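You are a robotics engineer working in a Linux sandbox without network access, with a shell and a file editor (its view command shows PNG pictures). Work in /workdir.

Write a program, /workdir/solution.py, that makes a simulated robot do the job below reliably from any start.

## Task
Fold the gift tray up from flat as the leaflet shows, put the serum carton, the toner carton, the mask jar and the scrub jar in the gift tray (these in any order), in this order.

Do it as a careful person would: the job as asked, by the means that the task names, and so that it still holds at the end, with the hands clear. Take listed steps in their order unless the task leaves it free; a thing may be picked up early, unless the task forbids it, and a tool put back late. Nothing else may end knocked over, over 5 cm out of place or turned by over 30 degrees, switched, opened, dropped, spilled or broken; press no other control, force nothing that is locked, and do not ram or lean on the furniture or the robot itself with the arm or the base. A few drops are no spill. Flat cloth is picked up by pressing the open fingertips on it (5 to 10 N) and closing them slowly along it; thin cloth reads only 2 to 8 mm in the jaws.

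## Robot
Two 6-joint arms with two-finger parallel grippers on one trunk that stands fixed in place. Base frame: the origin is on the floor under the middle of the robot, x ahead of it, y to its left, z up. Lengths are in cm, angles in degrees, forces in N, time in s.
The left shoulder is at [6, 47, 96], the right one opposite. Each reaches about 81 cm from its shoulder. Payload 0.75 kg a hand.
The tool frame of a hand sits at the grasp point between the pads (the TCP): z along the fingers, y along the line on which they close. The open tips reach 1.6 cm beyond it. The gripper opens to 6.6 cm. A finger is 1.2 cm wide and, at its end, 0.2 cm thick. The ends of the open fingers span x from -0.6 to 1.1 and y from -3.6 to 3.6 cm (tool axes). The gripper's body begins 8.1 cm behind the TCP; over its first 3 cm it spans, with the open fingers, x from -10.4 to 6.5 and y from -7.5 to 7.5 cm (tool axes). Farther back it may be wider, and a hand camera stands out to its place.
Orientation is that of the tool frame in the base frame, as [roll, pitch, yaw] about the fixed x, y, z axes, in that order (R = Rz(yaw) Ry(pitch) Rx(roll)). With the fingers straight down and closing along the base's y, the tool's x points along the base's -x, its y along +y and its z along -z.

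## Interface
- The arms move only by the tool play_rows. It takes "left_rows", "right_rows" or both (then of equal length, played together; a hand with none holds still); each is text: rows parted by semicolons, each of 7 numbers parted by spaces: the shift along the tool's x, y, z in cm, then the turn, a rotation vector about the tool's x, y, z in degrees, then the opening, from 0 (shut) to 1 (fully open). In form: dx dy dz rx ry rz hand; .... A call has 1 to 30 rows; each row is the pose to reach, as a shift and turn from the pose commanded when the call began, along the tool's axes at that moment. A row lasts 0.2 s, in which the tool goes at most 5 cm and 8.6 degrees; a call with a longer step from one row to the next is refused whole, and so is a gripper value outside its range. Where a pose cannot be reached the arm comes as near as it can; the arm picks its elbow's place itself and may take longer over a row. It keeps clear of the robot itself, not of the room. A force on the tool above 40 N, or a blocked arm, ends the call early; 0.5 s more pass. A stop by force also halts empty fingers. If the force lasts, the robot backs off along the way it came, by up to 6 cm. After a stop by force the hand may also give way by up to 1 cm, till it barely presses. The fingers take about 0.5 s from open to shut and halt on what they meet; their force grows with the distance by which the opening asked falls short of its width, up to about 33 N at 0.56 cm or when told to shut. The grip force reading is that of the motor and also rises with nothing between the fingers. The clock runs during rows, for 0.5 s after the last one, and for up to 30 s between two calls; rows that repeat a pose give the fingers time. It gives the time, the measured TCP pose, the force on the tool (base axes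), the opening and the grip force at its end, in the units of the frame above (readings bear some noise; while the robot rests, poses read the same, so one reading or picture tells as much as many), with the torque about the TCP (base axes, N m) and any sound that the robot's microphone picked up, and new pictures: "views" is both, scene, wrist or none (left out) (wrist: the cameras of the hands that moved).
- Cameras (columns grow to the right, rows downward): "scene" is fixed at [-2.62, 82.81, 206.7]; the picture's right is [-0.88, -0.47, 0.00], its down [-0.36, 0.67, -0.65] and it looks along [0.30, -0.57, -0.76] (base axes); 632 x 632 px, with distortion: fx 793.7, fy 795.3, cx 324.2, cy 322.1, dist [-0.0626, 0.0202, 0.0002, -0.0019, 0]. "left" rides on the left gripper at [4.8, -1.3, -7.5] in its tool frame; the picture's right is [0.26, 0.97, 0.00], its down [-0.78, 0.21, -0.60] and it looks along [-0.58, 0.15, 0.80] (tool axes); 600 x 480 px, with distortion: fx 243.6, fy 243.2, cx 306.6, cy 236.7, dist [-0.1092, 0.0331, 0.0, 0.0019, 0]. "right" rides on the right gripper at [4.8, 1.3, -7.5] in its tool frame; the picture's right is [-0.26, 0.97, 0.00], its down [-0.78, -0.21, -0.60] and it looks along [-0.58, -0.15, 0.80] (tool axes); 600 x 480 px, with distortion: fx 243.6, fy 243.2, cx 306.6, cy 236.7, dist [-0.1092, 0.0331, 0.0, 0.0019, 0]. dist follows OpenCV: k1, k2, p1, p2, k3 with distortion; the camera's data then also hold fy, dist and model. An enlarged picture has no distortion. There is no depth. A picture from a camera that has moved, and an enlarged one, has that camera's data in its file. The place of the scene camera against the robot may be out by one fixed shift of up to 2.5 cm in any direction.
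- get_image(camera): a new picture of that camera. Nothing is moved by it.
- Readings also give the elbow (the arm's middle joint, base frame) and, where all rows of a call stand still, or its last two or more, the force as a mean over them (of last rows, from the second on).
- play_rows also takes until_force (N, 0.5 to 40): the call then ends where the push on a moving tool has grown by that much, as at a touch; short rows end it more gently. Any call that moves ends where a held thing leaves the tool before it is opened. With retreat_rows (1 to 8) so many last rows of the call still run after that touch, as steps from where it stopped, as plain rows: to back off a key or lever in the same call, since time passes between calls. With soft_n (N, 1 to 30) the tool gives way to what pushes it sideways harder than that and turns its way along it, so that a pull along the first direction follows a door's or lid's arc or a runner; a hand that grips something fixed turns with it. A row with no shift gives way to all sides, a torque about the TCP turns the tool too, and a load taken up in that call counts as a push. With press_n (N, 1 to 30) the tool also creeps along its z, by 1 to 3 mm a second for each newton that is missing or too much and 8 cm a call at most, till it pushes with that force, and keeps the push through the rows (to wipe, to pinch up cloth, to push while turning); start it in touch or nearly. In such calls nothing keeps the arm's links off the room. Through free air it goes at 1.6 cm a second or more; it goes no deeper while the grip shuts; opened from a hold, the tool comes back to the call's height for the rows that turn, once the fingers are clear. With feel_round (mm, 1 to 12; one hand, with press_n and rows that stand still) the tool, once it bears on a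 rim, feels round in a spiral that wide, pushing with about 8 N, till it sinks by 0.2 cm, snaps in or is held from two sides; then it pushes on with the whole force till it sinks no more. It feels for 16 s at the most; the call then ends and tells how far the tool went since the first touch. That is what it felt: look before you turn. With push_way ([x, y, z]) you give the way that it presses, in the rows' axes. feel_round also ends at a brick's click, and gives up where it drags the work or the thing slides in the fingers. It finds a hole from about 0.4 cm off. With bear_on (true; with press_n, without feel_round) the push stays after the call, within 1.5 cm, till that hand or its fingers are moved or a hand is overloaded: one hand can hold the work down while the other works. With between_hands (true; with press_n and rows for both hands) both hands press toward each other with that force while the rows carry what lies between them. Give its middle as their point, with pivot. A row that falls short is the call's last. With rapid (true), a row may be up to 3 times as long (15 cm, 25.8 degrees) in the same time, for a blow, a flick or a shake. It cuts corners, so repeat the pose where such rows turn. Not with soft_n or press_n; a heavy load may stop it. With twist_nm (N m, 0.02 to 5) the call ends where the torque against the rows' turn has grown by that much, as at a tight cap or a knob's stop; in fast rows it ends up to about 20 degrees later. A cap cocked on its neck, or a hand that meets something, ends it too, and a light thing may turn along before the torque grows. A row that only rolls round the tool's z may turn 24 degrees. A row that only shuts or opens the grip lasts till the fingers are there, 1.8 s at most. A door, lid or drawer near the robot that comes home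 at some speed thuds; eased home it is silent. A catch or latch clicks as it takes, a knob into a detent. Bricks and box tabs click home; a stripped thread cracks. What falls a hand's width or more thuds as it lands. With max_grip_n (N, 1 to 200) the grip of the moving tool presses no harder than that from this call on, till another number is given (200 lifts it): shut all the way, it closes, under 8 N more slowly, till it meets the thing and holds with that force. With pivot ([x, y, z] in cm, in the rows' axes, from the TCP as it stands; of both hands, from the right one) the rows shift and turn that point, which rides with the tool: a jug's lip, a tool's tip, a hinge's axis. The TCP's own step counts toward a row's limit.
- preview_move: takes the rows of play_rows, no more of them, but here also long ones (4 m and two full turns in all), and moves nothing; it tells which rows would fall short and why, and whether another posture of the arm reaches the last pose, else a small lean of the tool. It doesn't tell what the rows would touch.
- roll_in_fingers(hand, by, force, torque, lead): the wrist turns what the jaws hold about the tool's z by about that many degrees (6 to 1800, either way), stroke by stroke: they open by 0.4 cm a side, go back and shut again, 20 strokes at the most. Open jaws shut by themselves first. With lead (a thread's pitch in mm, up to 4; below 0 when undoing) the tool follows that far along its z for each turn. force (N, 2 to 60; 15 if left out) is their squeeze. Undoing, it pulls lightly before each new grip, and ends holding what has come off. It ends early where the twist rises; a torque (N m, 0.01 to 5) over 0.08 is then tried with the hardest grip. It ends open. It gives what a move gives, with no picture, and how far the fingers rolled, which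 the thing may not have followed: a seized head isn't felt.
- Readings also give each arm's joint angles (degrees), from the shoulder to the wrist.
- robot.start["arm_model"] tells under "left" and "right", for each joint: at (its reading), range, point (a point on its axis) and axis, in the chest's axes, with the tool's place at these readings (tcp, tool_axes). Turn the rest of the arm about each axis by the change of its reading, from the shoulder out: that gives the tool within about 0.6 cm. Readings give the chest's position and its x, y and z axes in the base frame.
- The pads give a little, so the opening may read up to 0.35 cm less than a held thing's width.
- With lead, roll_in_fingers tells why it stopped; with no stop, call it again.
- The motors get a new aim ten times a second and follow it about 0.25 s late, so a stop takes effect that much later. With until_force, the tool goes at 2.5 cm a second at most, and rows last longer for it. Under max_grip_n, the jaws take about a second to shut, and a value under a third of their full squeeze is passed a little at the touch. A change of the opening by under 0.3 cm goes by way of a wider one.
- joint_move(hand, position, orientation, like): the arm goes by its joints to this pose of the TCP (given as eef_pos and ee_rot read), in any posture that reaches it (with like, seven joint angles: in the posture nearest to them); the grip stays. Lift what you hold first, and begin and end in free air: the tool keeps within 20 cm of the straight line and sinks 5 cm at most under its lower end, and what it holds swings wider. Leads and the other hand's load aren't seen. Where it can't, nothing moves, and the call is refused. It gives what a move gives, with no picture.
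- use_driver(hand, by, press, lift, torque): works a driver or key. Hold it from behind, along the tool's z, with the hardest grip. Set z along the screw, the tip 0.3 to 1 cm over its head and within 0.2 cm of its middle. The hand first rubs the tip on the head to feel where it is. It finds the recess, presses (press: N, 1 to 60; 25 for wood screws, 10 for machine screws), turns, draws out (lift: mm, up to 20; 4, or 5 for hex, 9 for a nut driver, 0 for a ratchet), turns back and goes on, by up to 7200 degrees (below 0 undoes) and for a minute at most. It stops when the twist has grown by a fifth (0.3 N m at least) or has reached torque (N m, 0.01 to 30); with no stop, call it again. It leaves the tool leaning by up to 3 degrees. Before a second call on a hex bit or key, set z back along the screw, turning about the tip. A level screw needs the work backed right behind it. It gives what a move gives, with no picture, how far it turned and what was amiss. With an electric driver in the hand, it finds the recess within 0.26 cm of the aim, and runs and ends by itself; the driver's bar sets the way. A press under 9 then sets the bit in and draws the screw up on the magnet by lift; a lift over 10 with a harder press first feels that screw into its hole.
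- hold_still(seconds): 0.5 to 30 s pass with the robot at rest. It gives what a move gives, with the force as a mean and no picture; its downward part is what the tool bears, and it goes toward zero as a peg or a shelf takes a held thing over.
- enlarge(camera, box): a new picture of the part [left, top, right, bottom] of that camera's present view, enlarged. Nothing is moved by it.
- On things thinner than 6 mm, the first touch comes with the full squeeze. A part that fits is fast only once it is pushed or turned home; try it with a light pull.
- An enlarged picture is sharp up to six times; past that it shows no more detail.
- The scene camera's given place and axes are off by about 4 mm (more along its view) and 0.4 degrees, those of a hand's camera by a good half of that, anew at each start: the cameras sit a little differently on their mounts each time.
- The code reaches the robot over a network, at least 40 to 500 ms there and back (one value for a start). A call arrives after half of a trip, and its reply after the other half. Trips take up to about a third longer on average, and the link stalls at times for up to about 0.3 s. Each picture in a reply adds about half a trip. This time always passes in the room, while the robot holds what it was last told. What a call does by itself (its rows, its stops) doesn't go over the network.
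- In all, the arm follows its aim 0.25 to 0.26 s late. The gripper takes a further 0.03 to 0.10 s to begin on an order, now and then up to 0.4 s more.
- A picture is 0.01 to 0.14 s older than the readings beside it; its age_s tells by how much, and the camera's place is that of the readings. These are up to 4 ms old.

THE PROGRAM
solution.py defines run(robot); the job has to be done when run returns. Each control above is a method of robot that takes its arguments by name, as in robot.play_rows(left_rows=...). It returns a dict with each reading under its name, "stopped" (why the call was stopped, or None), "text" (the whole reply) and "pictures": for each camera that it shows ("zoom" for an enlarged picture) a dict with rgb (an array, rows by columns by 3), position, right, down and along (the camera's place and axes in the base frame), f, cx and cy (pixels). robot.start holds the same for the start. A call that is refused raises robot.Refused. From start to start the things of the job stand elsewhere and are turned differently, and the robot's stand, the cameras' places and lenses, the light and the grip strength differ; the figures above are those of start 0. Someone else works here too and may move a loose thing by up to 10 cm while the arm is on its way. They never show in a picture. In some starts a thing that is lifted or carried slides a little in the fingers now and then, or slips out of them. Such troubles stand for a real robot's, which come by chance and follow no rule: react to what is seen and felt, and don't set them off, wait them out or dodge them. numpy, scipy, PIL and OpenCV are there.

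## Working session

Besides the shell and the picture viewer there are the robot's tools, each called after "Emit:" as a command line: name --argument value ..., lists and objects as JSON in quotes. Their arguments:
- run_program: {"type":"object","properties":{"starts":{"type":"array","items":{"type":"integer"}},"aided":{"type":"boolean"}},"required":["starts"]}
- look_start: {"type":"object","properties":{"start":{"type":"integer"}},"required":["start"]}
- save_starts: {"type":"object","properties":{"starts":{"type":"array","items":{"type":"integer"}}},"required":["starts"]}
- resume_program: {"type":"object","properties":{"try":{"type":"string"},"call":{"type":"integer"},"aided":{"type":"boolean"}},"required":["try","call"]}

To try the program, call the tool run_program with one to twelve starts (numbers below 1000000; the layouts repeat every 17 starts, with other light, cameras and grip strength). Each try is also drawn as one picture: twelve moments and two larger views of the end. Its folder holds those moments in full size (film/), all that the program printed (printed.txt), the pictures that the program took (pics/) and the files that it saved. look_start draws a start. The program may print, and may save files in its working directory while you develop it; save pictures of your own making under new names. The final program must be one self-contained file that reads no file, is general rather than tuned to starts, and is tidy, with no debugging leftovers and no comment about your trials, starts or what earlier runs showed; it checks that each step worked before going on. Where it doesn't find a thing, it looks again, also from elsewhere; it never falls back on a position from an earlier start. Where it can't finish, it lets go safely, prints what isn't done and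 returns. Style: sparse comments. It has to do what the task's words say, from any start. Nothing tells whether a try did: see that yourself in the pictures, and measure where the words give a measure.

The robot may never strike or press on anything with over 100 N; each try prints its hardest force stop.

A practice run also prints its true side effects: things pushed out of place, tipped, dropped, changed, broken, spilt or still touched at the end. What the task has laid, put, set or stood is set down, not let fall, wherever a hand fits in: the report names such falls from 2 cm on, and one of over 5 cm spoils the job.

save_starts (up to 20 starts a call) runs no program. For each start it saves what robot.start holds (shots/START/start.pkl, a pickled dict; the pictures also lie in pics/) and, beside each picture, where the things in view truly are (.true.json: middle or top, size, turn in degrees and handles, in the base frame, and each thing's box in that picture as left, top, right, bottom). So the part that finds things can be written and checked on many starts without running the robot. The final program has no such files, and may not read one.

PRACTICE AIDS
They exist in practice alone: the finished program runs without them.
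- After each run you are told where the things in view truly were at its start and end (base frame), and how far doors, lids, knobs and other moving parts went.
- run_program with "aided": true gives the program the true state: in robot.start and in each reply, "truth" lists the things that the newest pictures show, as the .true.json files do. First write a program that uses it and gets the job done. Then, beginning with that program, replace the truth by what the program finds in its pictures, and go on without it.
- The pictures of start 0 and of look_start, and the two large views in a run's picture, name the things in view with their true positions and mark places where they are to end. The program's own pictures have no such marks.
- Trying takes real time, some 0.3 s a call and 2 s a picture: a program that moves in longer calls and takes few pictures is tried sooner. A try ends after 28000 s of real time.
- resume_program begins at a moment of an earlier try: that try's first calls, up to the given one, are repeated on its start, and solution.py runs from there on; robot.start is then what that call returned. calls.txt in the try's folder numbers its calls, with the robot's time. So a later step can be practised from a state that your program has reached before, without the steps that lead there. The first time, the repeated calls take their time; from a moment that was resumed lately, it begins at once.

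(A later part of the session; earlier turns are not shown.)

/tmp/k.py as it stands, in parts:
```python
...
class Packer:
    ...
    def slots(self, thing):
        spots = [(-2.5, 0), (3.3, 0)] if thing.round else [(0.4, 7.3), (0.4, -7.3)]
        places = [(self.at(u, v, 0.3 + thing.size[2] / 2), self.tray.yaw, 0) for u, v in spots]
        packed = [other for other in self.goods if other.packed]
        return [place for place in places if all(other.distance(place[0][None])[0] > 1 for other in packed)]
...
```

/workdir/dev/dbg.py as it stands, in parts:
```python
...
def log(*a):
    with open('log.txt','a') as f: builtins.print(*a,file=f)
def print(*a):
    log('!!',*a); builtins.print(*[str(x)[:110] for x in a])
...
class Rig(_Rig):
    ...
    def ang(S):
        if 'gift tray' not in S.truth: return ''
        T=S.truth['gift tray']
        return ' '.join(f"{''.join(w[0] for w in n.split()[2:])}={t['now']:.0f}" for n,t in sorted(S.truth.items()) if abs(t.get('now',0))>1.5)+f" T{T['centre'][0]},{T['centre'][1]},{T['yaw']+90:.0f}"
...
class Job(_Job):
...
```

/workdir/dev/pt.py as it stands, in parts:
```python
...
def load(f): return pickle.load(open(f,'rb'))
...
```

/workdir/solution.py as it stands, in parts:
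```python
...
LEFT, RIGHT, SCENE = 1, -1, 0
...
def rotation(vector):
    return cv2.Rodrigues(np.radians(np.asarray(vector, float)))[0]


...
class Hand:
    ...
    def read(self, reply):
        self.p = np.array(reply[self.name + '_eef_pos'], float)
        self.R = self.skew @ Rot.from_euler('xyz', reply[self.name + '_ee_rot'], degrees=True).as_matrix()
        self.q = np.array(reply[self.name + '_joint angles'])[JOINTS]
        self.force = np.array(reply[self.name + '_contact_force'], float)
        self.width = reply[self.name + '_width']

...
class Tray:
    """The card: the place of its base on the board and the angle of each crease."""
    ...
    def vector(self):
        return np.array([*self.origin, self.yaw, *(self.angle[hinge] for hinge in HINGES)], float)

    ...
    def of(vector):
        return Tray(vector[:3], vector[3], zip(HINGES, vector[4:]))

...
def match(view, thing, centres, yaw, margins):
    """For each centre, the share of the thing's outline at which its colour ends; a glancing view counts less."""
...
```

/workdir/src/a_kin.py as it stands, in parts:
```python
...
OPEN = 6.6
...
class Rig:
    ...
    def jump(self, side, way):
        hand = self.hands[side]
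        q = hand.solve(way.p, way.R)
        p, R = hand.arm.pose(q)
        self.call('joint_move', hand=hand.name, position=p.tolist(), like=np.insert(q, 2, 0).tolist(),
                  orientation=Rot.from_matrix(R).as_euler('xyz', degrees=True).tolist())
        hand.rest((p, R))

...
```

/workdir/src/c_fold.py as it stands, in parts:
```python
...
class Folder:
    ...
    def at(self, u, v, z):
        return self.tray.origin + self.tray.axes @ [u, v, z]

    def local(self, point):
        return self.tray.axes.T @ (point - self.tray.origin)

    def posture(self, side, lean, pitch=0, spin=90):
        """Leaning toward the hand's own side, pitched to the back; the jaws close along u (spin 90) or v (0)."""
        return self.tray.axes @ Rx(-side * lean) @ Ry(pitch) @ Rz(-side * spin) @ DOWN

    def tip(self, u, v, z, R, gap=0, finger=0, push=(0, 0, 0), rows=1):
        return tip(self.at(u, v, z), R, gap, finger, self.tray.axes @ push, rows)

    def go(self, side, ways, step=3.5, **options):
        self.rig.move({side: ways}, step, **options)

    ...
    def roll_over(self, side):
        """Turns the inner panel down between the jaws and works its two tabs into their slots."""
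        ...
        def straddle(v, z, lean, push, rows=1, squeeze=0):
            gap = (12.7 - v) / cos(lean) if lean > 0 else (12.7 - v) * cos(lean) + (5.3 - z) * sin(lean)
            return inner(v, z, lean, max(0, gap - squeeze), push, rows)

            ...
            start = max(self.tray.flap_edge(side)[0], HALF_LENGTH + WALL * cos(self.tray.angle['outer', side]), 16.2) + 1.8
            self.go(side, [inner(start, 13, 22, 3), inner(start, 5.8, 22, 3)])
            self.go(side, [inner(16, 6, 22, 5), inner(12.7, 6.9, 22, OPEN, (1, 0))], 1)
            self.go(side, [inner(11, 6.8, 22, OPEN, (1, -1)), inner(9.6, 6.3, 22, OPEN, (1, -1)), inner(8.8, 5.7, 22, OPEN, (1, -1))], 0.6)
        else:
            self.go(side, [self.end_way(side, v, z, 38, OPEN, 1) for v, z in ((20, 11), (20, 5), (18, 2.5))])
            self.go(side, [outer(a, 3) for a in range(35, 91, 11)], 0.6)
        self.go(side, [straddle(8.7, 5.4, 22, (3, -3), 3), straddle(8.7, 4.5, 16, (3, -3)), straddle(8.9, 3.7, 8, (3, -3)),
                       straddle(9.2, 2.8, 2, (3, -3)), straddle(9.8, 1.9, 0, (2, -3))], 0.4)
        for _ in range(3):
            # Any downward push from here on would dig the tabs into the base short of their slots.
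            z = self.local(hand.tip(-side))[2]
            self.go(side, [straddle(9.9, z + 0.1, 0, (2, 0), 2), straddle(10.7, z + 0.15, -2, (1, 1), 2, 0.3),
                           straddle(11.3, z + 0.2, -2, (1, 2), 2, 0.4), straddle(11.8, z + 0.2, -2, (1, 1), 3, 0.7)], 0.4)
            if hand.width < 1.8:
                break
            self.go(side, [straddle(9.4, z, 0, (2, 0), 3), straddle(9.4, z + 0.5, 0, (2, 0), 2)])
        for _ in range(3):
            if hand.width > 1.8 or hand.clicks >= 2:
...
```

```bash
cd /workdir; for s in 105 109; do echo == $s; ./lg 066_start$s 'roll_over|STEP|>>|!!' | sed -n '/close the right end 2/,/seat the right/p' | cut -c1-150; done
```

```text
== 105
STEP close the right end 2
[223] roll_over r [0 -20.8 4.9][0 -18.1 6 ] w2.97 e[0 -0 0.2] o0.2 F[1 1 1.] row=48 rwt=52 T40.3,-3.5,-3
[224] roll_over r [-0 -18.7 4.5][0.1 -12.6 7 ] w6.52 e[0 0.1 0.1] o0.2 F[-4 -4 0.] row=76 rwt=56 T40.3,-3.5,-3
[225] roll_over r [0.1 -14.9 3.3][0.1 -8.8 5.8] w6.52 e[0.1 -0 0.1] o0.2 F[-4 -5 3.] riw=4 row=90 rwt=80 T40.3,-3.5,-3
 >> stopped in row 12 (right hand): the held thing left the tool; the commanded pose is now the measured one
[227] roll_over r [0.1 -12.7 2.3][0.2 -9.9 2.3] w2.84 e[0.2 -0.1 0.4] o0.2 F[-3 -7 8.] riw=46 row=90 rwt=100 T40.3,-3.5,-3
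[228] roll_over r [-0 -12.7 2.4][0 -10.7 2.3] w2.04 e[0 0.1 -0.2] o0.2 F[8 7 -4.] riw=59 row=90 rwt=99 T40.3,-3.5,-3
[229] roll_over r [-0.2 -12.7 2.6][-0.1 -9.6 2.6] w3.05 e[-0.1 -0.1 -0.2] o0.2 F[-0 -4 -6.] riw=46 row=90 rwt=94 T40.4,-3.5,-3
[230] roll_over r [-0.2 -12.7 2.7][-0.2 -10.7 2.6] w1.97 e[-0.2 0.1 -0.2] o0.2 F[6 7 -2.] riw=58 row=90 rwt=99 T40.4,-3.5,-3
[231] roll_over r [-0.3 -12.7 3.1][-0.2 -9.4 3.1] w3.24 e[-0.2 -0 -0 ] o0.2 F[0 -3 -6.] riw=45 row=90 rwt=89 T40.4,-3.5,-3
[232] roll_over r [-0.3 -12.7 3.1][-0.2 -10.9 3 ] w1.77 e[-0.2 0.1 -0.2] o0.2 F[4 5 -3.] riw=59 row=90 rwt=98 T40.4,-3.5,-3
[233] roll_over r [-0.2 -12.7 3.1][-0.2 -11.1 3.1] w1.60 e[-0.2 0.3 1.7] o0.2 F[-7 -5 29.] riw=69 row=90 rwt=91 T40.4,-3.5,-3
[234] roll_over r [0 -12.7 2.7][0 -11 2.7] w1.75 e[0 0.3 1.3] o0.2 F[-4 -2 19.] riw=68 row=89 rwt=93 T40.4,-3.5,-3
[235] roll_over r [0.2 -12.8 1.5][0.2 -10.5 1.5] w2.23 e[0.2 0.5 1 ] o0.2 F[-0 1 27.] riw=68 row=89 rwt=93 T40.4,-3.5,-3
[236] roll_over r [-0.1 -15.1 8.9][-0.1 -8.5 8.9] w6.60 e[-0.1 0.1 -0.1] o0.2 F[-0 1 -3.] riw=38 row=52 rwt=58 T40.4,-3.5,-3
STEP close the right end 3
[255] roll_over r [0 -18 2.6][0 -12.8 6.7] w6.59 e[0 -0 0.1] o0.2 F[-4 -1 3.] riw=38 row=52 rwt=59 T40.3,-3.5,-3
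[256] roll_over r [0.1 -12.9 4.2][0.3 -7.8 8.3] w6.59 e[0.2 -0.3 0 ] o0.2 F[-8 -12 4.] riw=38 row=90 rwt=58 T40.3,-3.5,-3
 >> stopped in row 13 (right hand): the held thing left the tool; the commanded pose is now the measured one
[258] roll_over r [-0.2 -12.7 1.9][-0.1 -9.8 1.9] w2.93 e[-0.1 -0 -0 ] o0.2 F[-1 -6 4.] riw=67 row=90 rwt=82 T40.3,-3.5,-3
[259] roll_over r [-0.2 -12.8 1.9][-0.2 -11.2 1.9] w1.57 e[-0.2 -0.1 -0.2] o0.2 F[5 4 -6.] riw=93 row=90 rwt=76 T40.3,-3.5,-3
 >> stopped in row 5 (right hand): the held thing left the tool; the commanded pose is now the measured one
[261] roll_over r [-0 -12.8 1.5][-0 -11.7 1.5] w1.14 e[-0 -0 0.1] o0.2 F[-1 1 5.] riw=107 row=90 rwt=70 T40.3,-3.5,-3
[262] roll_over r [0 -12.8 1.4][0 -11.7 1.4] w1.02 e[0 -0 0.] o0.2 F[-2 -1 7.] riw=108 row=90 rwt=70 T40.3,-3.5,-3
[263] roll_over r [0 -12.8 0.2][0 -11.7 0.2] w1.04 e[0 -0.1 -0.3] o0.2 F[2 3 18.] riw=109 row=90 rwt=70 T40.3,-3.5,-3
[264] roll_over r [-0.1 -12.8 1 ][-0.1 -11.7 1 ] w1.13 e[-0.1 -0 -0.4] o0.2 F[4 4 -4.] riw=109 row=90 rwt=70 T40.3,-3.5,-3
[265] roll_over r [-0.1 -12.8 1.1][-0.1 -11.9 1.1] w0.86 e[-0.1 -0.1 -0.3] o0.2 F[4 5 0.] riw=105 row=90 rwt=76 T40.3,-3.5,-3
 >> heard: click, click
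[266] roll_over r [-0.1 -12.8 0.2][-0.1 -11.8 0.2] w0.93 e[-0.1 -0.1 -0.3] o0.2 F[0 2 20.] riw=98 row=90 rwt=82 T40.3,-3.5,-3
[267] roll_over r [0 -15.3 8.8][0 -8.7 8.8] w6.57 e[0 -0.1 -0.2] o0.2 F[1 0 -3.] riw=97 row=90 rwt=82 T40.3,-3.5,-3
STEP seat the right tabs 1
== 109
STEP close the right end 2
[171] roll_over r [-0 -21 4.8][-0 -18.2 5.9] w2.99 e[-0 -0.2 0.1] o0.0 F[2 1 2.] row=47 rwt=51 T38.6,-2.8,5
[172] roll_over r [-0.1 -18.6 4.5][-0.1 -12.5 7.1] w6.58 e[-0.1 0.2 0.1] o0.0 F[-4 -4 1.] row=73 rwt=53 T38.6,-2.8,5
[173] roll_over r [-0 -15.1 3.2][0 -9 5.6] w6.59 e[0 -0.1 -0 ] o0.0 F[-3 -5 3.] riw=5 row=90 rwt=79 T38.6,-2.8,5
 >> stopped in row 12 (right hand): the held thing left the tool; the commanded pose is now the measured one
[175] roll_over r [-0.1 -12.1 2.1][-0.1 -9.2 2.1] w2.92 e[-0.2 0.6 0.2] o0.0 F[-2 -3 5.] riw=48 row=90 rwt=100 T38.6,-2.8,5
[176] roll_over r [-0.2 -12.2 2.2][-0.2 -10 2.2] w2.11 e[-0.2 0.7 -0.1] o0.0 F[7 10 -2.] riw=62 row=89 rwt=97 T38.6,-2.8,5
[177] roll_over r [-0.4 -12.2 2.4][-0.4 -8.9 2.5] w3.33 e[-0.4 0.4 -0.1] o0.0 F[0 -1 -4.] riw=48 row=88 rwt=93 T38.6,-2.8,5
[178] roll_over r [-0.4 -12.1 2.5][-0.4 -10.2 2.5] w1.93 e[-0.5 0.6 -0.2] o0.0 F[4 7 -5.] riw=61 row=89 rwt=98 T38.6,-2.8,5
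[179] roll_over r [-0.5 -12.3 2.7][-0.4 -8.9 2.8] w3.34 e[-0.5 0.4 -0.2] o0.0 F[-2 -2 -5.] riw=49 row=88 rwt=90 T38.6,-2.8,5
[180] roll_over r [-0.4 -12.1 2.8][-0.4 -10.2 2.8] w1.90 e[-0.4 0.7 -0.2] o0.0 F[3 7 -7.] riw=59 row=90 rwt=98 T38.6,-2.8,5
[181] roll_over r [-0.3 -12.2 3.2][-0.3 -8.8 3.2] w3.40 e[-0.3 0.5 -0 ] o0.0 F[-1 -1 -0.] riw=46 row=89 rwt=86 T38.6,-2.8,5
[182] roll_over r [-0.1 -15.2 9 ][-0.1 -8.6 8.9] w6.59 e[-0.1 0 -0 ] o0.0 F[-0 -0 -2.] riw=32 row=52 rwt=57 T38.6,-2.8,5
STEP close the right end 3
[201] roll_over r [-0.2 -18.1 2.3][-0.2 -12.9 6.4] w6.58 e[-0.2 -0.1 -0.2] o0.0 F[-5 -2 2.] riw=33 row=51 rwt=59 T38.6,-2.8,5
[202] roll_over r [0 -12.7 4.3][0.2 -7.6 8.4] w6.58 e[0.1 -0.1 0.2] o0.0 F[-6 -10 3.] riw=32 row=90 rwt=57 T38.6,-2.8,5
 >> stopped in row 13 (right hand): the held thing left the tool; the commanded pose is now the measured one
[204] roll_over r [-0.4 -12.3 1.9][-0.3 -9.4 1.9] w2.90 e[-0.4 0.4 -0 ] o0.0 F[-4 -4 3.] riw=64 row=88 rwt=90 T38.6,-2.7,5
[205] roll_over r [-0.5 -12.1 2.1][-0.5 -10.5 2 ] w1.62 e[-0.5 0.5 -0.1] o0.0 F[3 5 -0.] riw=90 row=89 rwt=78 T38.6,-2.7,5
[206] roll_over r [-0.5 -12.1 2 ][-0.5 -10.7 2 ] w1.35 e[-0.5 0.8 0.6] o0.0 F[-2 2 13.] riw=99 row=89 rwt=73 T38.6,-2.7,5
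[207] roll_over r [-0.5 -12.1 2 ][-0.5 -10.7 2 ] w1.34 e[-0.5 0.8 0.6] o0.0 F[-2 2 13.] riw=99 row=89 rwt=73 T38.6,-2.7,5
[208] roll_over r [-0.4 -12 0.6][-0.4 -10.5 0.7] w1.55 e[-0.5 0.9 0.1] o0.0 F[2 8 19.] riw=100 row=89 rwt=73 T38.6,-2.7,5
[209] roll_over r [-0.2 -12.7 1.5][-0.2 -11 1.5] w1.66 e[-0.2 0.3 0.1] o0.0 F[4 7 -4.] riw=109 row=90 rwt=70 T38.6,-2.7,5
[210] roll_over r [-0.3 -12 1.5][-0.3 -11.2 1.5] w0.86 e[-0.4 0.5 0.1] o0.0 F[3 6 -2.] riw=110 row=90 rwt=71 T38.6,-2.7,5
 >> heard: click, click
[211] roll_over r [-0.5 -12 0.3][-0.5 -11.2 0.3] w0.86 e[-0.5 0.5 -0.2] o0.0 F[3 7 16.] riw=98 row=90 rwt=82 T38.6,-2.8,5
[212] roll_over r [-0.1 -15 8.9][-0.1 -8.4 8.9] w6.60 e[-0.1 0.2 -0.1] o0.0 F[-1 -0 -3.] riw=97 row=90 rwt=82 T38.6,-2.8,5
STEP seat the right tabs 1
```

```bash
cd /workdir && for s in 103 116; do echo == $s; ./lg 066_start$s 'roll_over|STEP|>>|!!' | sed -n '/close the right end 2/,/seat the right/p' | cut -c1-150; done
```

```text
== 103
STEP close the right end 2
[207] roll_over r [-0 -20.8 4.6][-0.1 -18 5.8] w3.02 e[-0 0 -0.1] o0.2 F[1 1 2.] row=47 rwt=51 T38.8,3.9,5
[208] roll_over r [-0 -18.7 4.3][0 -12.6 6.8] w6.55 e[-0 0.1 -0.1] o0.2 F[-4 -5 2.] riw=2 row=75 rwt=54 T38.8,3.9,5
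[209] roll_over r [-0 -14.9 3.2][-0 -8.8 5.7] w6.55 e[-0 -0 -0.] o0.2 F[-5 -6 3.] riw=5 row=90 rwt=81 T38.8,3.9,5
 >> stopped in row 12 (right hand): the held thing left the tool; the commanded pose is now the measured one
[211] roll_over r [0.1 -12.6 1.9][0.1 -9.7 1.9] w2.84 e[0.1 0.1 0 ] o0.2 F[0 -4 6.] riw=50 row=90 rwt=99 T38.9,3.9,5
[212] roll_over r [0 -12.6 2.2][0 -11.8 2.1] w0.81 e[0.1 -0.3 0 ] o0.2 F[4 3 -1.] riw=110 row=90 rwt=70 T38.9,3.9,5
 >> heard: click, click
[213] roll_over r [-0.1 -12.7 1.2][-0.2 -11.6 1.2] w1.12 e[-0.1 0 -0.2] o0.2 F[1 2 2.] riw=98 row=90 rwt=81 T38.9,3.9,5
[214] roll_over r [-0.3 -12.6 0.9][-0.3 -11.7 0.9] w0.84 e[-0.3 0 -0.5] o0.2 F[2 4 4.] riw=99 row=90 rwt=81 T38.9,3.9,5
[215] roll_over r [-0.2 -12.6 0.7][-0.2 -11.7 0.7] w0.87 e[-0.2 0 0.2] o0.2 F[-0 -0 25.] riw=99 row=90 rwt=81 T38.9,3.9,5
[216] roll_over r [-0 -15.2 8.7][-0 -8.7 8.7] w6.57 e[-0 -0 -0.3] o0.2 F[-0 -0 -2.] riw=96 row=90 rwt=83 T38.9,3.9,5
STEP seat the right tabs 1
== 116
STEP close the right end 2
[232] roll_over r [0.2 -20.8 4.7][0.2 -18.1 5.8] w3.00 e[0.2 -0.1 0 ] o0.1 F[2 1 3.] bw=86 row=46 rwt=51 T41.2,-5.2,0
[233] roll_over r [0 -18.7 4.5][0.1 -12.6 7 ] w6.57 e[0.1 0.1 0.1] o0.1 F[-5 -4 2.] bw=86 row=69 rwt=52 T41.2,-5.2,0
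[234] roll_over r [0.1 -15.1 3.3][0.1 -9 5.8] w6.57 e[0.1 -0.2 0.1] o0.1 F[-5 -4 3.] bw=86 riw=4 row=90 rwt=78 T41.2,-5.2,0
 >> stopped in row 12 (right hand): the held thing left the tool; the commanded pose is now the measured one
[236] roll_over r [-0.2 -11.9 2 ][-0.2 -9 2.1] w2.93 e[-0.2 0.8 0.2] o0.1 F[-2 -2 4.] bw=86 riw=50 row=90 rwt=99 T41.2,-5.2,0
[237] roll_over r [-0.3 -11.9 2.2][-0.3 -9.9 2.2] w2.05 e[-0.3 0.9 -0.1] o0.1 F[8 11 -6.] bw=86 riw=65 row=89 rwt=95 T41.2,-5.2,0
[238] roll_over r [-0.4 -12 2.8][-0.4 -8.7 2.8] w3.39 e[-0.4 0.7 0.2] o0.1 F[0 1 0.] bw=86 riw=51 row=87 rwt=89 T41.2,-5.2,0
[239] roll_over r [-0.4 -11.9 2.9][-0.4 -10.1 2.9] w1.80 e[-0.4 0.8 -0.1] o0.1 F[5 7 -5.] bw=86 riw=63 row=89 rwt=96 T41.2,-5.2,0
[240] roll_over r [-0.6 -11.9 3.4][-0.5 -8.9 3.4] w3.04 e[-0.5 0.6 0.1] o0.1 F[1 0 -3.] bw=86 riw=49 row=89 rwt=87 T41.2,-5.2,0
[241] roll_over r [-0.5 -12 3.6][-0.5 -10.4 3.6] w1.60 e[-0.5 0.7 -0 ] o0.1 F[4 7 -4.] bw=86 riw=62 row=89 rwt=98 T41.2,-5.2,0
[242] roll_over r [-0.4 -12 3.3][-0.4 -10.3 3.4] w1.67 e[-0.4 1 2 ] o0.1 F[-10 -2 27.] bw=86 riw=62 row=89 rwt=97 T41.2,-5.2,0
[243] roll_over r [-0.1 -11.9 2.7][-0.1 -10 2.7] w1.88 e[-0.2 1.2 1.3] o0.1 F[-3 3 17.] bw=86 riw=64 row=89 rwt=96 T41.2,-5.2,0
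[244] roll_over r [-0.1 -11.9 1.3][-0.1 -9.5 1.3] w2.41 e[-0.2 1.4 0.8] o0.1 F[2 7 22.] bw=86 riw=65 row=89 rwt=96 T41.2,-5.2,0
[245] roll_over r [-0.2 -15.2 8.9][-0.3 -8.6 8.9] w6.56 e[-0.2 0 -0.1] o0.1 F[-1 -1 -3.] bw=86 riw=41 row=51 rwt=57 T41.2,-5.2,0
STEP close the right end 3
[264] roll_over r [-0.2 -18 2.6][-0.2 -12.8 6.6] w6.55 e[-0.2 0 0.1] o0.1 F[-5 -2 3.] riw=41 row=51 rwt=57 T41.2,-5.2,1
[265] roll_over r [-0.1 -12.2 4.4][0 -7.1 8.5] w6.57 e[-0 0.4 0.3] o0.1 F[-5 -4 1.] riw=41 row=84 rwt=57 T41.2,-5.2,1
[266] roll_over r [-0.4 -11.9 1.9][-0.4 -9 2 ] w2.91 e[-0.4 0.7 0.1] o0.1 F[-4 -5 5.] riw=74 row=88 rwt=79 T41.2,-5.2,1
[267] roll_over r [-0.4 -11.9 2.3][-0.4 -10.2 2.3] w1.72 e[-0.4 0.8 0 ] o0.1 F[4 6 -2.] riw=86 row=89 rwt=81 T41.3,-5.2,1
[268] roll_over r [-0.3 -11.8 2.2][-0.3 -10.6 2.2] w1.28 e[-0.4 1 0.8] o0.1 F[-2 3 13.] riw=102 row=89 rwt=71 T41.3,-5.2,1
[269] roll_over r [-0.3 -11.8 2.1][-0.3 -10.6 2.1] w1.23 e[-0.3 1 0.7] o0.1 F[-1 3 12.] riw=103 row=89 rwt=71 T41.3,-5.2,1
[270] roll_over r [-0.5 -11.8 0.5][-0.5 -10.4 0.5] w1.38 e[-0.5 1 -0 ] o0.1 F[0 7 20.] riw=104 row=90 rwt=70 T41.3,-5.2,1
 >> stopped in row 7 (right hand): the held thing left the tool; the commanded pose is now the measured one
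[272] roll_over r [-0.6 -12 1.1][-0.6 -10.8 1.1] w1.23 e[-0.6 0.8 -0.3] o0.1 F[4 7 -5.] riw=109 row=90 rwt=70 T41.3,-5.3,0
[273] roll_over r [-0.6 -11.9 1.1][-0.6 -11 1.1] w0.89 e[-0.6 0.8 -0.3] o0.1 F[3 7 -2.] riw=109 row=90 rwt=71 T41.3,-5.3,0
 >> heard: click, click
[274] roll_over r [-0.6 -11.9 0.5][-0.6 -11 0.5] w0.91 e[-0.6 0.8 -0 ] o0.1 F[-0 2 24.] riw=99 row=90 rwt=82 T41.3,-5.3,0
[275] roll_over r [-0.1 -15.1 8.7][-0.1 -8.6 8.7] w6.57 e[-0.1 0.1 -0.3] o0.1 F[-0 0 -2.] riw=98 row=90 rwt=81 T41.3,-5.3,0
STEP seat the right tabs 1
```

```bash
cd /workdir && cat kk; ls dev; grep -E 'CAL|LOOK' runs/066_start116/log.txt | sed -n '1,3p;14,20p' | cut -c1-170; grep -nE '^\[(22[0-9]|23[0-2])\]' runs/066_start116/log.txt | cut -c1-120; sed -n '226,233p' runs/066_start116/calls.txt; ./lg 066_start109 '!!|>>' ; ./lg 066_start116 'STEP|LOOK' | head -24
```

```text
#!/bin/bash
cd /workdir; cat src/a_kin.py src/b_model.py src/c_fold.py src/d_pack.py dev/res7.py dev/aid.py dev/fake.py dev/k2.py > /tmp/k.py; python3 /tmp/k.py "$@"
aid.py
arm.py
com.py
dbg.py
e1.py
e10.py
e11.py
e12.py
e13.py
e14.py
e15.py
e16.py
e17.py
e18.py
e19.py
e2.py
e20.py
e21.py
e22.py
e23.py
e24.py
e25.py
e26.py
e27.py
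e28.py
e29.py
e3.py
e30.py
e31.py
e32.py
e33.py
e34.py
e35.py
e36.py
e37.py
e4.py
e5.py
e6.py
e7.py
e8.py
e9.py
fake.py
fold.py
k1.py
k2.py
k3.py
kin.py
lib0.py
pt.py
res16.py
res7.py
rig.py
CAL True [46.  -4.8 74.4  2.1] [-0.1  0.1  0.   0.8  0.8 -1. ] [-1.4  1.3 -3.3 -0.   0.1 -0.3] [ 1.5  1.1  1.4 -0.  -0.1 -0.3]  T45.8,-4.2,2
CAL True [46.  -4.8 74.4  2. ] [-0.1  0.   0.   0.8  0.7 -0.9] [-0.8  1.6 -3.5 -0.   0.2 -0.2] [ 1.6  1.   1.4 -0.  -0.2 -0.4]  T45.8,-4.2,2
LOOK v1 t=17 [46.  -4.8 74.4  2.1] w=0.009  |  T45.8,-4.2,2
LOOK v14 t=302 [41.  -8.2 74.4  7. ] w=0.013 fw=85 bw=78 rfe=88 rbe=80 lfe=88 lbe=52 | bw=76 fw=83 lbe=54 lfe=86 rbe=79 rfe=84 T40.8,-7.5,7
LOOK v15 t=326 [41.1 -8.4 74.4  8. ] w=0.009 fw=85 bw=76 rfe=88 rbe=72 lfe=88 lbe=90 | bw=74 fw=83 lbe=89 lfe=86 rbe=71 rfe=84 T40.9,-7.7,8
LOOK v16 t=353 [41.1 -8.4 74.4  8. ] w=0.010 fw=94 bw=93 rfe=88 rbe=72 lfe=88 lbe=90 | bw=92 fw=92 lbe=89 lfe=86 rbe=71 rfe=84 T40.9,-7.6,8
LOOK v17 t=377 [40.9 -9.3 74.4  9.3] w=0.010 fw=94 bw=84 rfe=90 rbe=82 lfe=88 lbe=90 row=21 | bw=82 fw=91 lbe=89 lfe=86 rbe=80 rfe=87 row=19 T40.7,-8.6,10
LOOK v18 t=394 [41.3 -5.8 74.4  0.3] w=0.011 fw=92 bw=84 rfe=90 rbe=82 lfe=88 lbe=90 row=20 | bw=82 fw=90 lbe=89 lfe=86 rbe=80 rfe=85 row=19 T41.1,-5.2,1
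LOOK v19 t=435 [41.3 -5.8 74.4  0.3] w=0.016 fw=89 bw=88 rfe=90 rbe=82 lfe=88 lbe=91 row=47 rwt=48 riw=4 | bw=86 fw=90 lbe=89 lfe=86 rbe=88 rfe=89 row=46 rwt=51 T41.2,-5.
LOOK v20 t=476 [41.4 -6.  74.4  0.3] w=0.012 fw=91 bw=88 rfe=90 rbe=82 lfe=88 lbe=90 row=53 rwt=45 riw=72 | bw=86 fw=90 lbe=89 lfe=86 rbe=86 rfe=87 riw=41 row=51 rwt=57 T
180:[220] square_wall r [ 9.7 -8.3  3.5] w0.01 e[-0.3 -0.3 -0.5] o0.1 F[-9. -5.  1.] q5=78 bw=82 fw=91 lbe=89 lfe=86 rbe
181:[221] square_wall r [ 7.2 -7.7  4. ] w0.01 e[-0.2  0.3 -0. ] o0.1 F[11.  6. -4.] q5=73 bw=90 fw=91 lbe=89 lfe=86 rbe
182:[222] square_wall r [10.2 -8.2  6.3] w0.01 e[ 0.2 -0.2 -0.2] o0.1 F[-1. -0. -3.] q5=81 bw=90 fw=91 lbe=89 lfe=86 rbe
183:[223] raise_flap r [  0.1 -23.6   2.1][  0.1 -17.9   5.4] w6.57 e[0.1 0.1 0.1] o0.1 F[2. 1. 2.] q5=39 bw=90 fw=91 lb
184:[224] raise_flap r [ -0.1 -19.7   0.2][ -0.  -14.    3.6] w6.60 e[-0.1  0.5  0.2] o0.1 F[-4. -2.  2.] q5=35 bw=89 fw
185:[225] raise_flap r [ -0.2 -17.9   3.6][ -0.1 -12.3   7.1] w6.60 e[-0.1  0.7  0.1] o0.1 F[-0. -1. -5.] q5=38 bw=87 fw
186:[226] raise_flap r [ -0.  -13.2   7.2][ 0.1 -7.5 10.6] w6.61 e[0.  0.1 0.1] o0.1 F[-6. -5.  2.] q5=41 bw=86 fw=90 lb
187:[227] raise_flap r [ -0.5 -10.3   5.3][-0.7 -4.8  8.4] w6.35 e[-0.6  0.5  0.2] o0.1 F[-2.  2. 15.] q5=39 bw=86 fw=90
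188:[228] raise_flap r [ -0. -21.  12.][ -0.  -15.3  15.3] w6.56 e[-0.  0. -0.] o0.1 F[-1. -1. -4.] q5=50 bw=86 fw=90 lb
189:[229] peek r [ -0.1 -22.2  15.1][ -0.1 -15.9  16.8] w6.56 e[-0.1 -0.1 -0.1] o0.1 F[ 0.  0. -4.] q5=58 bw=86 fw=90 lb
191:[232] roll_over r [  0.2 -20.8   4.7][  0.2 -18.1   5.8] w3.00 e[ 0.2 -0.1  0. ] o0.1 F[2. 1. 3.] q5=39 bw=86 fw=90 
226 425.5 s play_rows
227 430.6 s play_rows
228 434.0 s play_rows
229 435.2 s play_rows
230 435.4 s enlarge
231 435.7 s get_image
232 439.1 s play_rows
233 440.8 s play_rows
 >> left hand out of reach, approached as far as the arm can: row 9 (row 9: the arm would meet the robot's body; short by 0.3 cm and 0.0 degrees)
 >> stopped in row 12 (right hand): the held thing left the tool; the commanded pose is now the measured one
 >> stopped in row 13 (right hand): the held thing left the tool; the commanded pose is now the measured one
 >> heard: click, click
 >> stopped in row 12 (left hand): the held thing left the tool; the commanded pose is now the measured one
 >> stopped in row 5 (right hand): the force on the tool passed its limit at 40 N (the readings are from after the stop); the commanded pose is now the measured one
!! stopped in row 5 (right hand): the force on the tool passed its limit at 40 N (the readings are from after the stop); the commanded pose is now the measured one
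 >> stopped in row 7 (left hand): the held thing left the tool; the commanded pose is now the measured one
 >> heard: click, click
!! The tray is folded and packed.
LOOK v1 t=17 [46 -4.8 74.4 2.1] w=0.009 | T45.8,-4.2,2
STEP clear the scrub jar away 1
LOOK v4 t=53 [46 -4.8 74.4 2.1] w=0.009 | T45.8,-4.2,2
STEP draw the blank near 1
LOOK v5 t=70 [40.5 -4.8 74.4 -0 ] w=0.008 | T40.3,-4.2,0
STEP clear the mask jar away 1
LOOK v7 t=98 [40.6 -4.8 74.4 -0 ] w=0.008 | T40.3,-4.2,0
STEP raise the front wall 1
LOOK v8 t=141 [41.2 -5.1 74.4 -0.5] w=0.008 fw=42 bw=21 | bw=22 fw=41 T40.9,-4.4,0
STEP raise the front wall 2
LOOK v9 t=167 [41.3 -5.1 74.4 -0.5] w=0.011 bw=23 | bw=22 T41.0,-4.5,0
STEP raise the back wall 1
LOOK v10 t=201 [41.2 -5.1 74.4 -0.9] w=0.010 | T40.9,-4.5,-1
STEP fold in the right front ear 1
LOOK v11 t=227 [41.3 -5.1 74.4 0.3] w=0.010 fw=86 | fw=84 T41.0,-4.4,0
STEP fold in the right back ear 1
LOOK v12 t=252 [41.9 -5.2 74.4 -1.7] w=0.010 fw=85 bw=84 | bw=82 fw=84 T41.7,-4.6,-2
STEP fold in the left front ear 1
LOOK v13 t=276 [42.1 -5.7 74.4 -4 ] w=0.010 fw=85 bw=84 | bw=82 fw=83 T41.9,-5.0,-4
STEP fold in the left back ear 1
LOOK v14 t=302 [41 -8.2 74.4 7 ] w=0.013 fw=85 bw=78 rbe=80 lbe=52 | bw=76 fw=83 lbe=54 rbe=79 T40.8,-7.5,7
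STEP fold in the left back ear 2
LOOK v15 t=326 [41.1 -8.4 74.4 8 ] w=0.009 fw=85 bw=76 rbe=72 | bw=74 fw=83 rbe=71 T40.9,-7.7,8
STEP close the right end 1
```

```bash
cd /workdir && cat > mkres <<'E'
#!/usr/bin/env python3
# mkres CODEFILE RUN:CALL ... : builds solution.py that resumes with the state logged before that call
import sys,re,glob,pickle,subprocess
import numpy as np
S={}
for a in sys.argv[2:]:
    r,c=a.split(':'); c=int(c)
    t=float(open(f'/workdir/runs/{r}/calls.txt').read().split('\n')[c-1].split()[1])
    off={'l':0,'r':0}; v=None
    for l in open(f'/workdir/runs/{r}/log.txt'):
        m=re.match(r'\[(\d+)\] \w+ ([lr]) .* o(-?[\d.]+) F',l)
        if m and int(m[1])>c: break
        if m: off[m[2]]=float(m[3])
        m=re.match(r'LOOK v(\d+) t=(\d+)',l)
        if m and int(m[2])<=t+1:
            v=int(m[1]); d=pickle.load(open(f'/workdir/runs/{r}/v{v:03d}.pkl','rb'))
            if len(d['views'])==3: full=d
    S[t]=dict(tray=d['tray'].round(2).tolist(),off={1:off['l'],-1:off['r']},errors={k:np.round(w[0][3],3).tolist() for k,w in zip((0,1,-1),full['views'])},
              colours={k:(np.round(w[0][1][0],3).tolist(),float(w[0][1][1])) for k,w in zip((0,1,-1),full['views'])})
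open('/tmp/state.py','w').write(f'''
STATES={S!r}
def resumed(robot):
    job=Job(robot); s=STATES[min(STATES,key=lambda t:abs(t-robot.start['time']))]
    job.tray=Tray.of(np.array(s['tray'])); job.errors={{k:np.array(e) for k,e in s['errors'].items()}}
    job.colours={{k:(np.array(c[0]),c[1]) for k,c in s['colours'].items()}}
    for side,h in job.rig.hands.items():
        h.offset[2]=s['off'][side]; h.skew=rotation(job.errors[side][:3]); h.read(robot.start)
    for t in robot.start.get('truth') or []: job.rig.truth[t['name']]=t
    log('RESUMED',job.tray.vector()[:4],job.rig.ang())
    return job
''')
subprocess.run(['/workdir/mk3','dev/dbg.py','/tmp/state.py',sys.argv[1]])
E
chmod +x mkres; cat > dev/r1.py <<'E'
def run(robot):
    job=resumed(robot)
    job.roll_over(RIGHT)
    print('clicks',job.rig.hands[RIGHT].clicks,job.rig.ang())
E
python3 - <<'E'
C='/workdir/src/c_fold.py'
s=open(C).read()
i=s.index("                       straddle(9.2, 2.8, 2, (3, -3))"); j=s.index("        for _ in range(3):\n            if hand.width > 1.8")
s=s[:i]+'''                       straddle(9.1, 2.8, 2, (3, -3)), straddle(9.3, 1.6, 0, (3, -3)), straddle(9.3, 0.4, -2, (3, -3))], 0.4)
        miss = side * self.local(hand.tip(side))[1] - 12.7
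        self.tray = Tray(self.at(0, side * np.clip(miss, -0.8, 0.8), 0), self.tray.yaw, self.tray.angle)
        for _ in range(2):
            # Pushed from above, the tabs would dig into the base short of their slots.
            self.go(side, [straddle(9.6, 0.45, -2, (2, 0), 2), straddle(10.7, 0.45, -2, (1, 1), 2, 0.3),
                           straddle(11.3, 0.55, -2, (1, 2), 2, 0.4), straddle(11.8, 0.55, -2, (1, 1), 3, 0.7)], 0.4)
            if hand.width < 1.8:
                break
            self.go(side, [straddle(9, 0.6, -2, (2, 0), 3), straddle(9, 0.3, -2, (2, -3), 2)])
'''+s[j:]
open(C,'w').write(s)
E
./mkres dev/r1.py 066_start116:231 066_start105:222
```

```text
(no output)
```

Emit:
resume_program --try "066_start116" --call 231 --aided true

```text
start 116: the program ran to its end; ended at 458 s after 9 calls; force stops 0; side effects: gift tray is still touched; picture: runs/067_start116/film.png
truly, at the start (base frame, cm): gift tray middle [45.8, -4.2, 74.9], turned -88.0 degrees; serum carton middle [60.1, 27.7, 76.5], turned 41.0 degrees; gift tray inside top [46.2, -4.2, 75.1], turned -88.0 degrees; toner carton middle [61.4, -34.0, 76.5], turned 122.0 degrees; mask jar middle [48.1, 26.3, 76.8], turned 167.0 degrees; scrub jar middle [35.3, -34.9, 76.8], turned -84.0 degrees; gift tray right front ear middle [36.8, -20.0, 74.9], turned to 0.0 degrees (shut 90.0, open 0.0); gift tray left inner wall middle [44.9, 16.7, 74.9], turned to 0.0 degrees (shut 90.0, open 0.0); gift tray left front ear middle [35.6, 10.9, 74.9], turned to 0.0 degrees (shut 90.0, open 0.0); gift tray left wall top middle [45.0, 13.9, 74.9], turned to 0.0 degrees (shut 90.0, open 0.0); gift tray left outer wall middle [45.1, 11.0, 74.9], turned to 0.0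 degrees (shut 90.0, open 0.0); gift tray right wall top middle [46.5, -22.2, 74.9], turned to 0.0 degrees (shut 90.0, open 0.0); gift tray right outer wall middle [46.4, -19.3, 74.9], turned to 0.0 degrees (shut 90.0, open 0.0); gift tray right inner wall middle [46.6, -25.0, 74.9], turned to 0.0 degrees (shut 90.0, open 0.0); gift tray front wall middle [36.0, -4.6, 74.9], turned to 0.0 degrees (shut 90.0, open 0.0); gift tray left back ear middle [54.7, 11.6, 74.9], turned to 0.0 degrees (shut 90.0, open 0.0)
truly, at the end (base frame, cm): gift tray middle [41.1, -5.2, 74.9], turned -90.0 degrees; serum carton middle [60.2, 27.7, 76.5], turned 41.0 degrees; gift tray inside top [41.5, -5.2, 75.1], turned -90.0 degrees; toner carton middle [61.4, -34.0, 76.5], turned 122.0 degrees; mask jar middle [48.6, 28.8, 76.8], turned 169.0 degrees; scrub jar middle [35.5, -38.3, 76.8], turned -81.0 degrees; gift tray right inner wall middle [41.2, -18.8, 80.8], turned to 57.1 degrees (shut 90.0, open 0.0); gift tray left back ear middle [45.1, 7.0, 77.5], turned to 91.8 degrees (shut 90.0, open 0.0); gift tray right wall top middle [41.2, -21.0, 79.2], turned to 42.2 degrees (shut 90.0, open 0.0); blue work board middle [47.8, -4.1, 74.4], turned -88.0 degrees; gift tray left front ear middle [37.0, 7.0, 77.4], turned to 90.9 degrees (shut 90.0, open 0.0); gift tray back wall middle [48.4, -5.1, 77.5], turned to 86.9 degrees (shut 90.0, open 0.0); gift tray right back ear middle [45.3, -17.5, 77.6], turned to 87.0 degrees (shut 90.0, open 0.0); gift tray right outer wall middle [41.2, -19.4, 76.9], turned to 50.2 degrees (shut 90.0, open 0.0); gift tray right front ear middle [37.2, -17.6, 77.4], turned to 86.7 degrees (shut 90.0, open 0.0); gift tray left outer wall middle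 [40.9, 10.0, 75.0], turned to 0.1 degrees (shut 90.0, open 0.0)
truly, parts that move: gift tray right front ear turns from 90 (shut) to 0 (open) degrees: 0 at the start, -78.9 to 156.6 on the way, 86.7 at the end; gift tray left inner wall turns from 90 (shut) to 0 (open) degrees: 0 at the start, 0 to 0 on the way, 0 at the end; gift tray left front ear turns from 90 (shut) to 0 (open) degrees: 0 at the start, -78.9 to 168.9 on the way, 90.9 at the end; gift tray left wall top turns from 90 (shut) to 0 (open) degrees: 0 at the start, -0.1 to 0 on the way, -0 at the end; gift tray left outer wall turns from 90 (shut) to 0 (open) degrees: 0 at the start, 0 to 2.2 on the way, 0.1 at the end; gift tray right wall top turns from 90 (shut) to 0 (open) degrees: 0 at the start, 0 to 94.8 on the way, 42.2 at the end; gift tray right outer wall turns from 90 (shut) to 0 (open) degrees: 0 at the start, 0 to 90.5 on the way, 50.2 at the end; gift tray right inner wall turns from 90 (shut) to 0 (open) degrees: 0 at the start, 0 to 106.6 on the way, 57.1 at the end
clicks 0 bw=87 fw=89 lbe=92 lfe=91 rbe=87 rfe=87 riw=57 row=50 rwt=42 T41.1,-5.2,0
```

```bash
cd /workdir; ./lg 067_start116 | cut -c1-160
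```

```text
RESUMED [41.3 -5.8 74.4 0.3] bw=87 rwt=51 T41.0,-5.2,0
[1] roll_over r [0.5 -20.5 5.3][0.4 -17.7 6.4] w2.99 e[0.4 0.3 0.6] o0.1 F[0 2 2.] bw=87 row=46 rwt=51 T41.0,-5.2,0
[2] roll_over r [0.3 -18.3 5 ][0.3 -12.2 7.5] w6.60 e[0.3 0.5 0.6] o0.1 F[-4 -4 2.] bw=87 row=68 rwt=54 T41.0,-5.2,0
[3] roll_over r [0.4 -14.7 3.8][0.3 -8.5 6.3] w6.60 e[0.3 0.3 0.6] o0.1 F[-5 -4 2.] bw=87 riw=3 row=90 rwt=72 T41.0,-5.2,0
[4] roll_over r [-0.2 -11.9 0.6][-0.1 -8.5 0.6] w3.44 e[-0.1 0.7 0.1] o0.1 F[-4 -8 2.] bw=87 riw=68 row=87 rwt=79 T41.0,-5.2,0
[5] roll_over r [-0.1 -12.7 0.7][-0.1 -9.8 0.6] w2.91 e[-0.1 0.6 0.1] o0.1 F[4 5 -5.] bw=87 riw=97 row=87 rwt=55 T41.1,-5.2,0
[6] roll_over r [0.1 -12.7 0.7][0.1 -8.8 0.6] w3.91 e[0.1 -0 0.3] o0.1 F[-10 -14 7.] bw=87 riw=84 row=85 rwt=48 T41.1,-5.2,0
[7] roll_over r [0.1 -12.8 0.7][0.1 -9.2 0.6] w3.57 e[0.1 0.8 0.1] o0.1 F[7 8 -8.] bw=87 riw=107 row=84 rwt=29 T41.1,-5.2,0
[8] roll_over r [0.2 -12.8 0.9][0.2 -8.5 0.8] w4.27 e[0.2 0.1 0.5] o0.1 F[-8 -12 7.] bw=87 riw=83 row=85 rwt=23 T41.1,-5.2,0
[9] roll_over r [0.3 -14.9 9.3][0.3 -8.4 9.3] w6.56 e[0.3 0.3 0.4] o0.1 F[-1 0 -2.] bw=87 riw=57 row=50 rwt=42 T41.1,-5.2,0
!! clicks 0 bw=87 riw=57 row=50 rwt=42 T41.1,-5.2,0
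```

```bash
cd /workdir && cat > dev/r1.py <<'E'
def run(robot):
    job=resumed(robot); side=RIGHT; h=job.rig.hands[side]
    w=job.tip(0, side * 19, 16, job.posture(side, 15, 0, 0), OPEN)
    job.rig.jump(side,w); job.go(side,[w])
    h.offset[2]+=DZ
    job.roll_over(side)
    print('clicks',h.clicks,job.rig.ang())
DZ=0
E
python3 - <<'E'
C='/workdir/src/c_fold.py'
s=open(C).read()
i=s.index("                       straddle(9.1, 2.8, 2, (3, -3))"); j=s.index("        for _ in range(3):\n            if hand.width > 1.8")
s=s[:i]+'''                       straddle(9.2, 2.8, 2, (3, -3)), straddle(9.7, 1.9, 0, (3, -3)), straddle(9.8, 0.7, -2, (3, -3))], 0.4)
        miss = side * self.local(hand.tip(side))[1] - 12.85
        self.tray = Tray(self.at(0, side * np.clip(miss, -0.8, 0.8), 0), self.tray.yaw, self.tray.angle)
        for _ in range(2):
            # Pushed from above, the tabs would dig into the base short of their slots.
            z = self.local(hand.tip(-side))[2]
            self.go(side, [straddle(9.9, z, -2, (2, 0), 2), straddle(10.7, z - 0.1, -2, (1, 0), 2, 0.3),
                           straddle(11.3, z - 0.15, -2, (1, 0), 2, 0.4), straddle(11.8, z - 0.15, -2, (1, 0), 3, 0.7)], 0.4)
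            if hand.width < 1.8:
                break
            self.go(side, [straddle(9.6, z, -2, (2, 0), 3), straddle(9.6, 0.7, -2, (2, -3), 2)])
'''+s[j:]
open(C,'w').write(s)
E
./mkres dev/r1.py 066_start116:231 066_start105:222
```

```text
(no output)
```

Emit:
resume_program --try "066_start116" --call 231 --aided true

```text
start 116: the program ran to its end; ended at 458 s after 11 calls; force stops 0; side effects: gift tray is still touched; picture: runs/068_start116/film.png
truly, at the start (base frame, cm): gift tray middle [45.8, -4.2, 74.9], turned -88.0 degrees; serum carton middle [60.1, 27.7, 76.5], turned 41.0 degrees; gift tray inside top [46.2, -4.2, 75.1], turned -88.0 degrees; toner carton middle [61.4, -34.0, 76.5], turned 122.0 degrees; mask jar middle [48.1, 26.3, 76.8], turned 167.0 degrees; scrub jar middle [35.3, -34.9, 76.8], turned -84.0 degrees; gift tray right front ear middle [36.8, -20.0, 74.9], turned to 0.0 degrees (shut 90.0, open 0.0); gift tray left inner wall middle [44.9, 16.7, 74.9], turned to 0.0 degrees (shut 90.0, open 0.0); gift tray left front ear middle [35.6, 10.9, 74.9], turned to 0.0 degrees (shut 90.0, open 0.0); gift tray left wall top middle [45.0, 13.9, 74.9], turned to 0.0 degrees (shut 90.0, open 0.0); gift tray left outer wall middle [45.1, 11.0, 74.9], turned to 0.0 degrees (shut 90.0, open 0.0); gift tray right wall top middle [46.5, -22.2, 74.9], turned to 0.0 degrees (shut 90.0, open 0.0); gift tray right outer wall middle [46.4, -19.3, 74.9], turned to 0.0 degrees (shut 90.0, open 0.0); gift tray right inner wall middle [46.6, -25.0, 74.9], turned to 0.0 degrees (shut 90.0, open 0.0); gift tray front wall middle [36.0, -4.6, 74.9], turned to 0.0 degrees (shut 90.0, open 0.0); gift tray left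 back ear middle [54.7, 11.6, 74.9], turned to 0.0 degrees (shut 90.0, open 0.0)
truly, at the end (base frame, cm): gift tray middle [41.1, -5.2, 74.9], turned -90.0 degrees; serum carton middle [60.2, 27.7, 76.5], turned 41.0 degrees; gift tray inside top [41.5, -5.2, 75.1], turned -90.0 degrees; toner carton middle [61.4, -34.0, 76.5], turned 122.0 degrees; mask jar middle [48.6, 28.8, 76.8], turned 169.0 degrees; scrub jar middle [35.5, -38.3, 76.8], turned -81.0 degrees; gift tray right wall top middle [41.1, -17.5, 80.1], turned to 82.5 degrees (shut 90.0, open 0.0); gift tray left back ear middle [45.1, 7.0, 77.5], turned to 91.8 degrees (shut 90.0, open 0.0); gift tray right inner wall middle [41.1, -17.1, 77.6], turned to 96.6 degrees (shut 90.0, open 0.0); gift tray right outer wall middle [41.2, -17.8, 77.5], turned to 89.5 degrees (shut 90.0, open 0.0); blue work board middle [47.8, -4.1, 74.4], turned -88.0 degrees; gift tray left front ear middle [37.0, 7.0, 77.4], turned to 90.9 degrees (shut 90.0, open 0.0); gift tray right back ear middle [45.2, -17.4, 77.6], turned to 89.6 degrees (shut 90.0, open 0.0); gift tray back wall middle [48.3, -5.1, 77.5], turned to 86.9 degrees (shut 90.0, open 0.0); gift tray right front ear middle [37.2, -17.5, 77.4], turned to 89.6 degrees (shut 90.0, open 0.0); gift tray front wall middle [33.9, -5.2, 77.5], turned to 89.3 degrees (shut 90.0, open 0.0)
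truly, parts that move: gift tray right front ear turns from 90 (shut) to 0 (open) degrees: 0 at the start, 0 to 90 on the way, 89.6 at the end; gift tray left inner wall turns from 90 (shut) to 0 (open) degrees: 0 at the start, 0 to 0 on the way, 0 at the end; gift tray left front ear turns from 90 (shut) to 0 (open) degrees: 0 at the start, 0 to 90.9 on the way, 90.9 at the end; gift tray left wall top turns from 90 (shut) to 0 (open) degrees: 0 at the start, 0 to 0 on the way, -0 at the end; gift tray left outer wall turns from 90 (shut) to 0 (open) degrees: 0 at the start, 0 to 0 on the way, 0 at the end; gift tray right wall top turns from 90 (shut) to 0 (open) degrees: 0 at the start, 0 to 98.5 on the way, 82.5 at the end; gift tray right outer wall turns from 90 (shut) to 0 (open) degrees: 0 at the start, 0 to 90.5 on the way, 89.5 at the end; gift tray right inner wall turns from 90 (shut) to 0 (open) degrees: 0 at the start, 0 to 110.1 on the way, 96.6 at the end
clicks 2 bw=87 fw=89 lbe=92 lfe=91 rbe=90 rfe=90 riw=97 row=90 rwt=82 T41.1,-5.2,0
```

```bash
cd /workdir; ./lg $(ls runs | tail -1) | cut -c1-160
```

```text
RESUMED [41.3 -5.8 74.4 0.3] bw=87 rwt=51 T41.0,-5.2,0
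[2] run r [-0 -22.2 15.1][-0 -15.8 16.8] w6.60 e[-0 0 -0.] o0.1 F[2 -1 -2.] bw=87 rwt=51 T41.0,-5.2,0
[3] roll_over r [0.1 -20.8 4.7][0.1 -18 5.8] w3.00 e[0.1 -0 0 ] o0.1 F[1 1 2.] bw=87 row=46 rwt=51 T41.0,-5.2,0
[4] roll_over r [-0.1 -18.7 4.5][-0 -12.6 7 ] w6.57 e[-0 0.1 0.1] o0.1 F[-6 -4 2.] bw=87 row=68 rwt=54 T41.0,-5.2,0
[5] roll_over r [0 -14.9 3.3][0 -8.8 5.8] w6.57 e[0 -0 0.1] o0.1 F[-4 -5 4.] bw=87 riw=4 row=90 rwt=80 T41.0,-5.2,0
[6] roll_over r [-0.3 -11.9 0.8][-0.3 -9 0.7] w2.82 e[-0.3 0.7 0 ] o0.1 F[-4 -6 5.] bw=87 riw=59 row=90 rwt=98 T41.0,-5.2,0
[7] roll_over r [-0.2 -12.7 0.7][-0.2 -11.8 0.7] w0.86 e[-0.2 -0.4 0.1] o0.1 F[-1 -3 2.] bw=87 riw=110 row=90 rwt=70 T41.0,-5.2,0
[8] roll_over r [-0.1 -12.7 1.2][-0.1 -11.6 1.2] w1.06 e[-0.1 0 -0.2] o0.1 F[6 4 -3.] bw=87 riw=100 row=90 rwt=79 T41.1,-5.2,0
 >> heard: click, click
[9] roll_over r [-0.1 -12.7 1.2][-0.1 -11.8 1.2] w0.87 e[-0.1 -0 -0.1] o0.1 F[5 4 1.] bw=87 riw=100 row=90 rwt=80 T41.1,-5.2,0
[10] roll_over r [-0.1 -12.6 0.5][-0.1 -11.7 0.5] w0.93 e[-0.1 0 0 ] o0.1 F[2 1 23.] bw=87 riw=98 row=90 rwt=82 T41.1,-5.2,0
[11] roll_over r [0.1 -15.2 8.9][0.1 -8.6 8.9] w6.61 e[0.1 0 -0.1] o0.1 F[-1 -1 -3.] bw=87 riw=97 row=90 rwt=82 T41.1,-5.2,0
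!! clicks 2 bw=87 riw=97 row=90 rwt=82 T41.1,-5.2,0
```

```bash
cd /workdir && sed -i 's/^DZ=.*/DZ=0.55/' dev/r1.py && ./mkres dev/r1.py 066_start116:231
```

```text
(no output)
```

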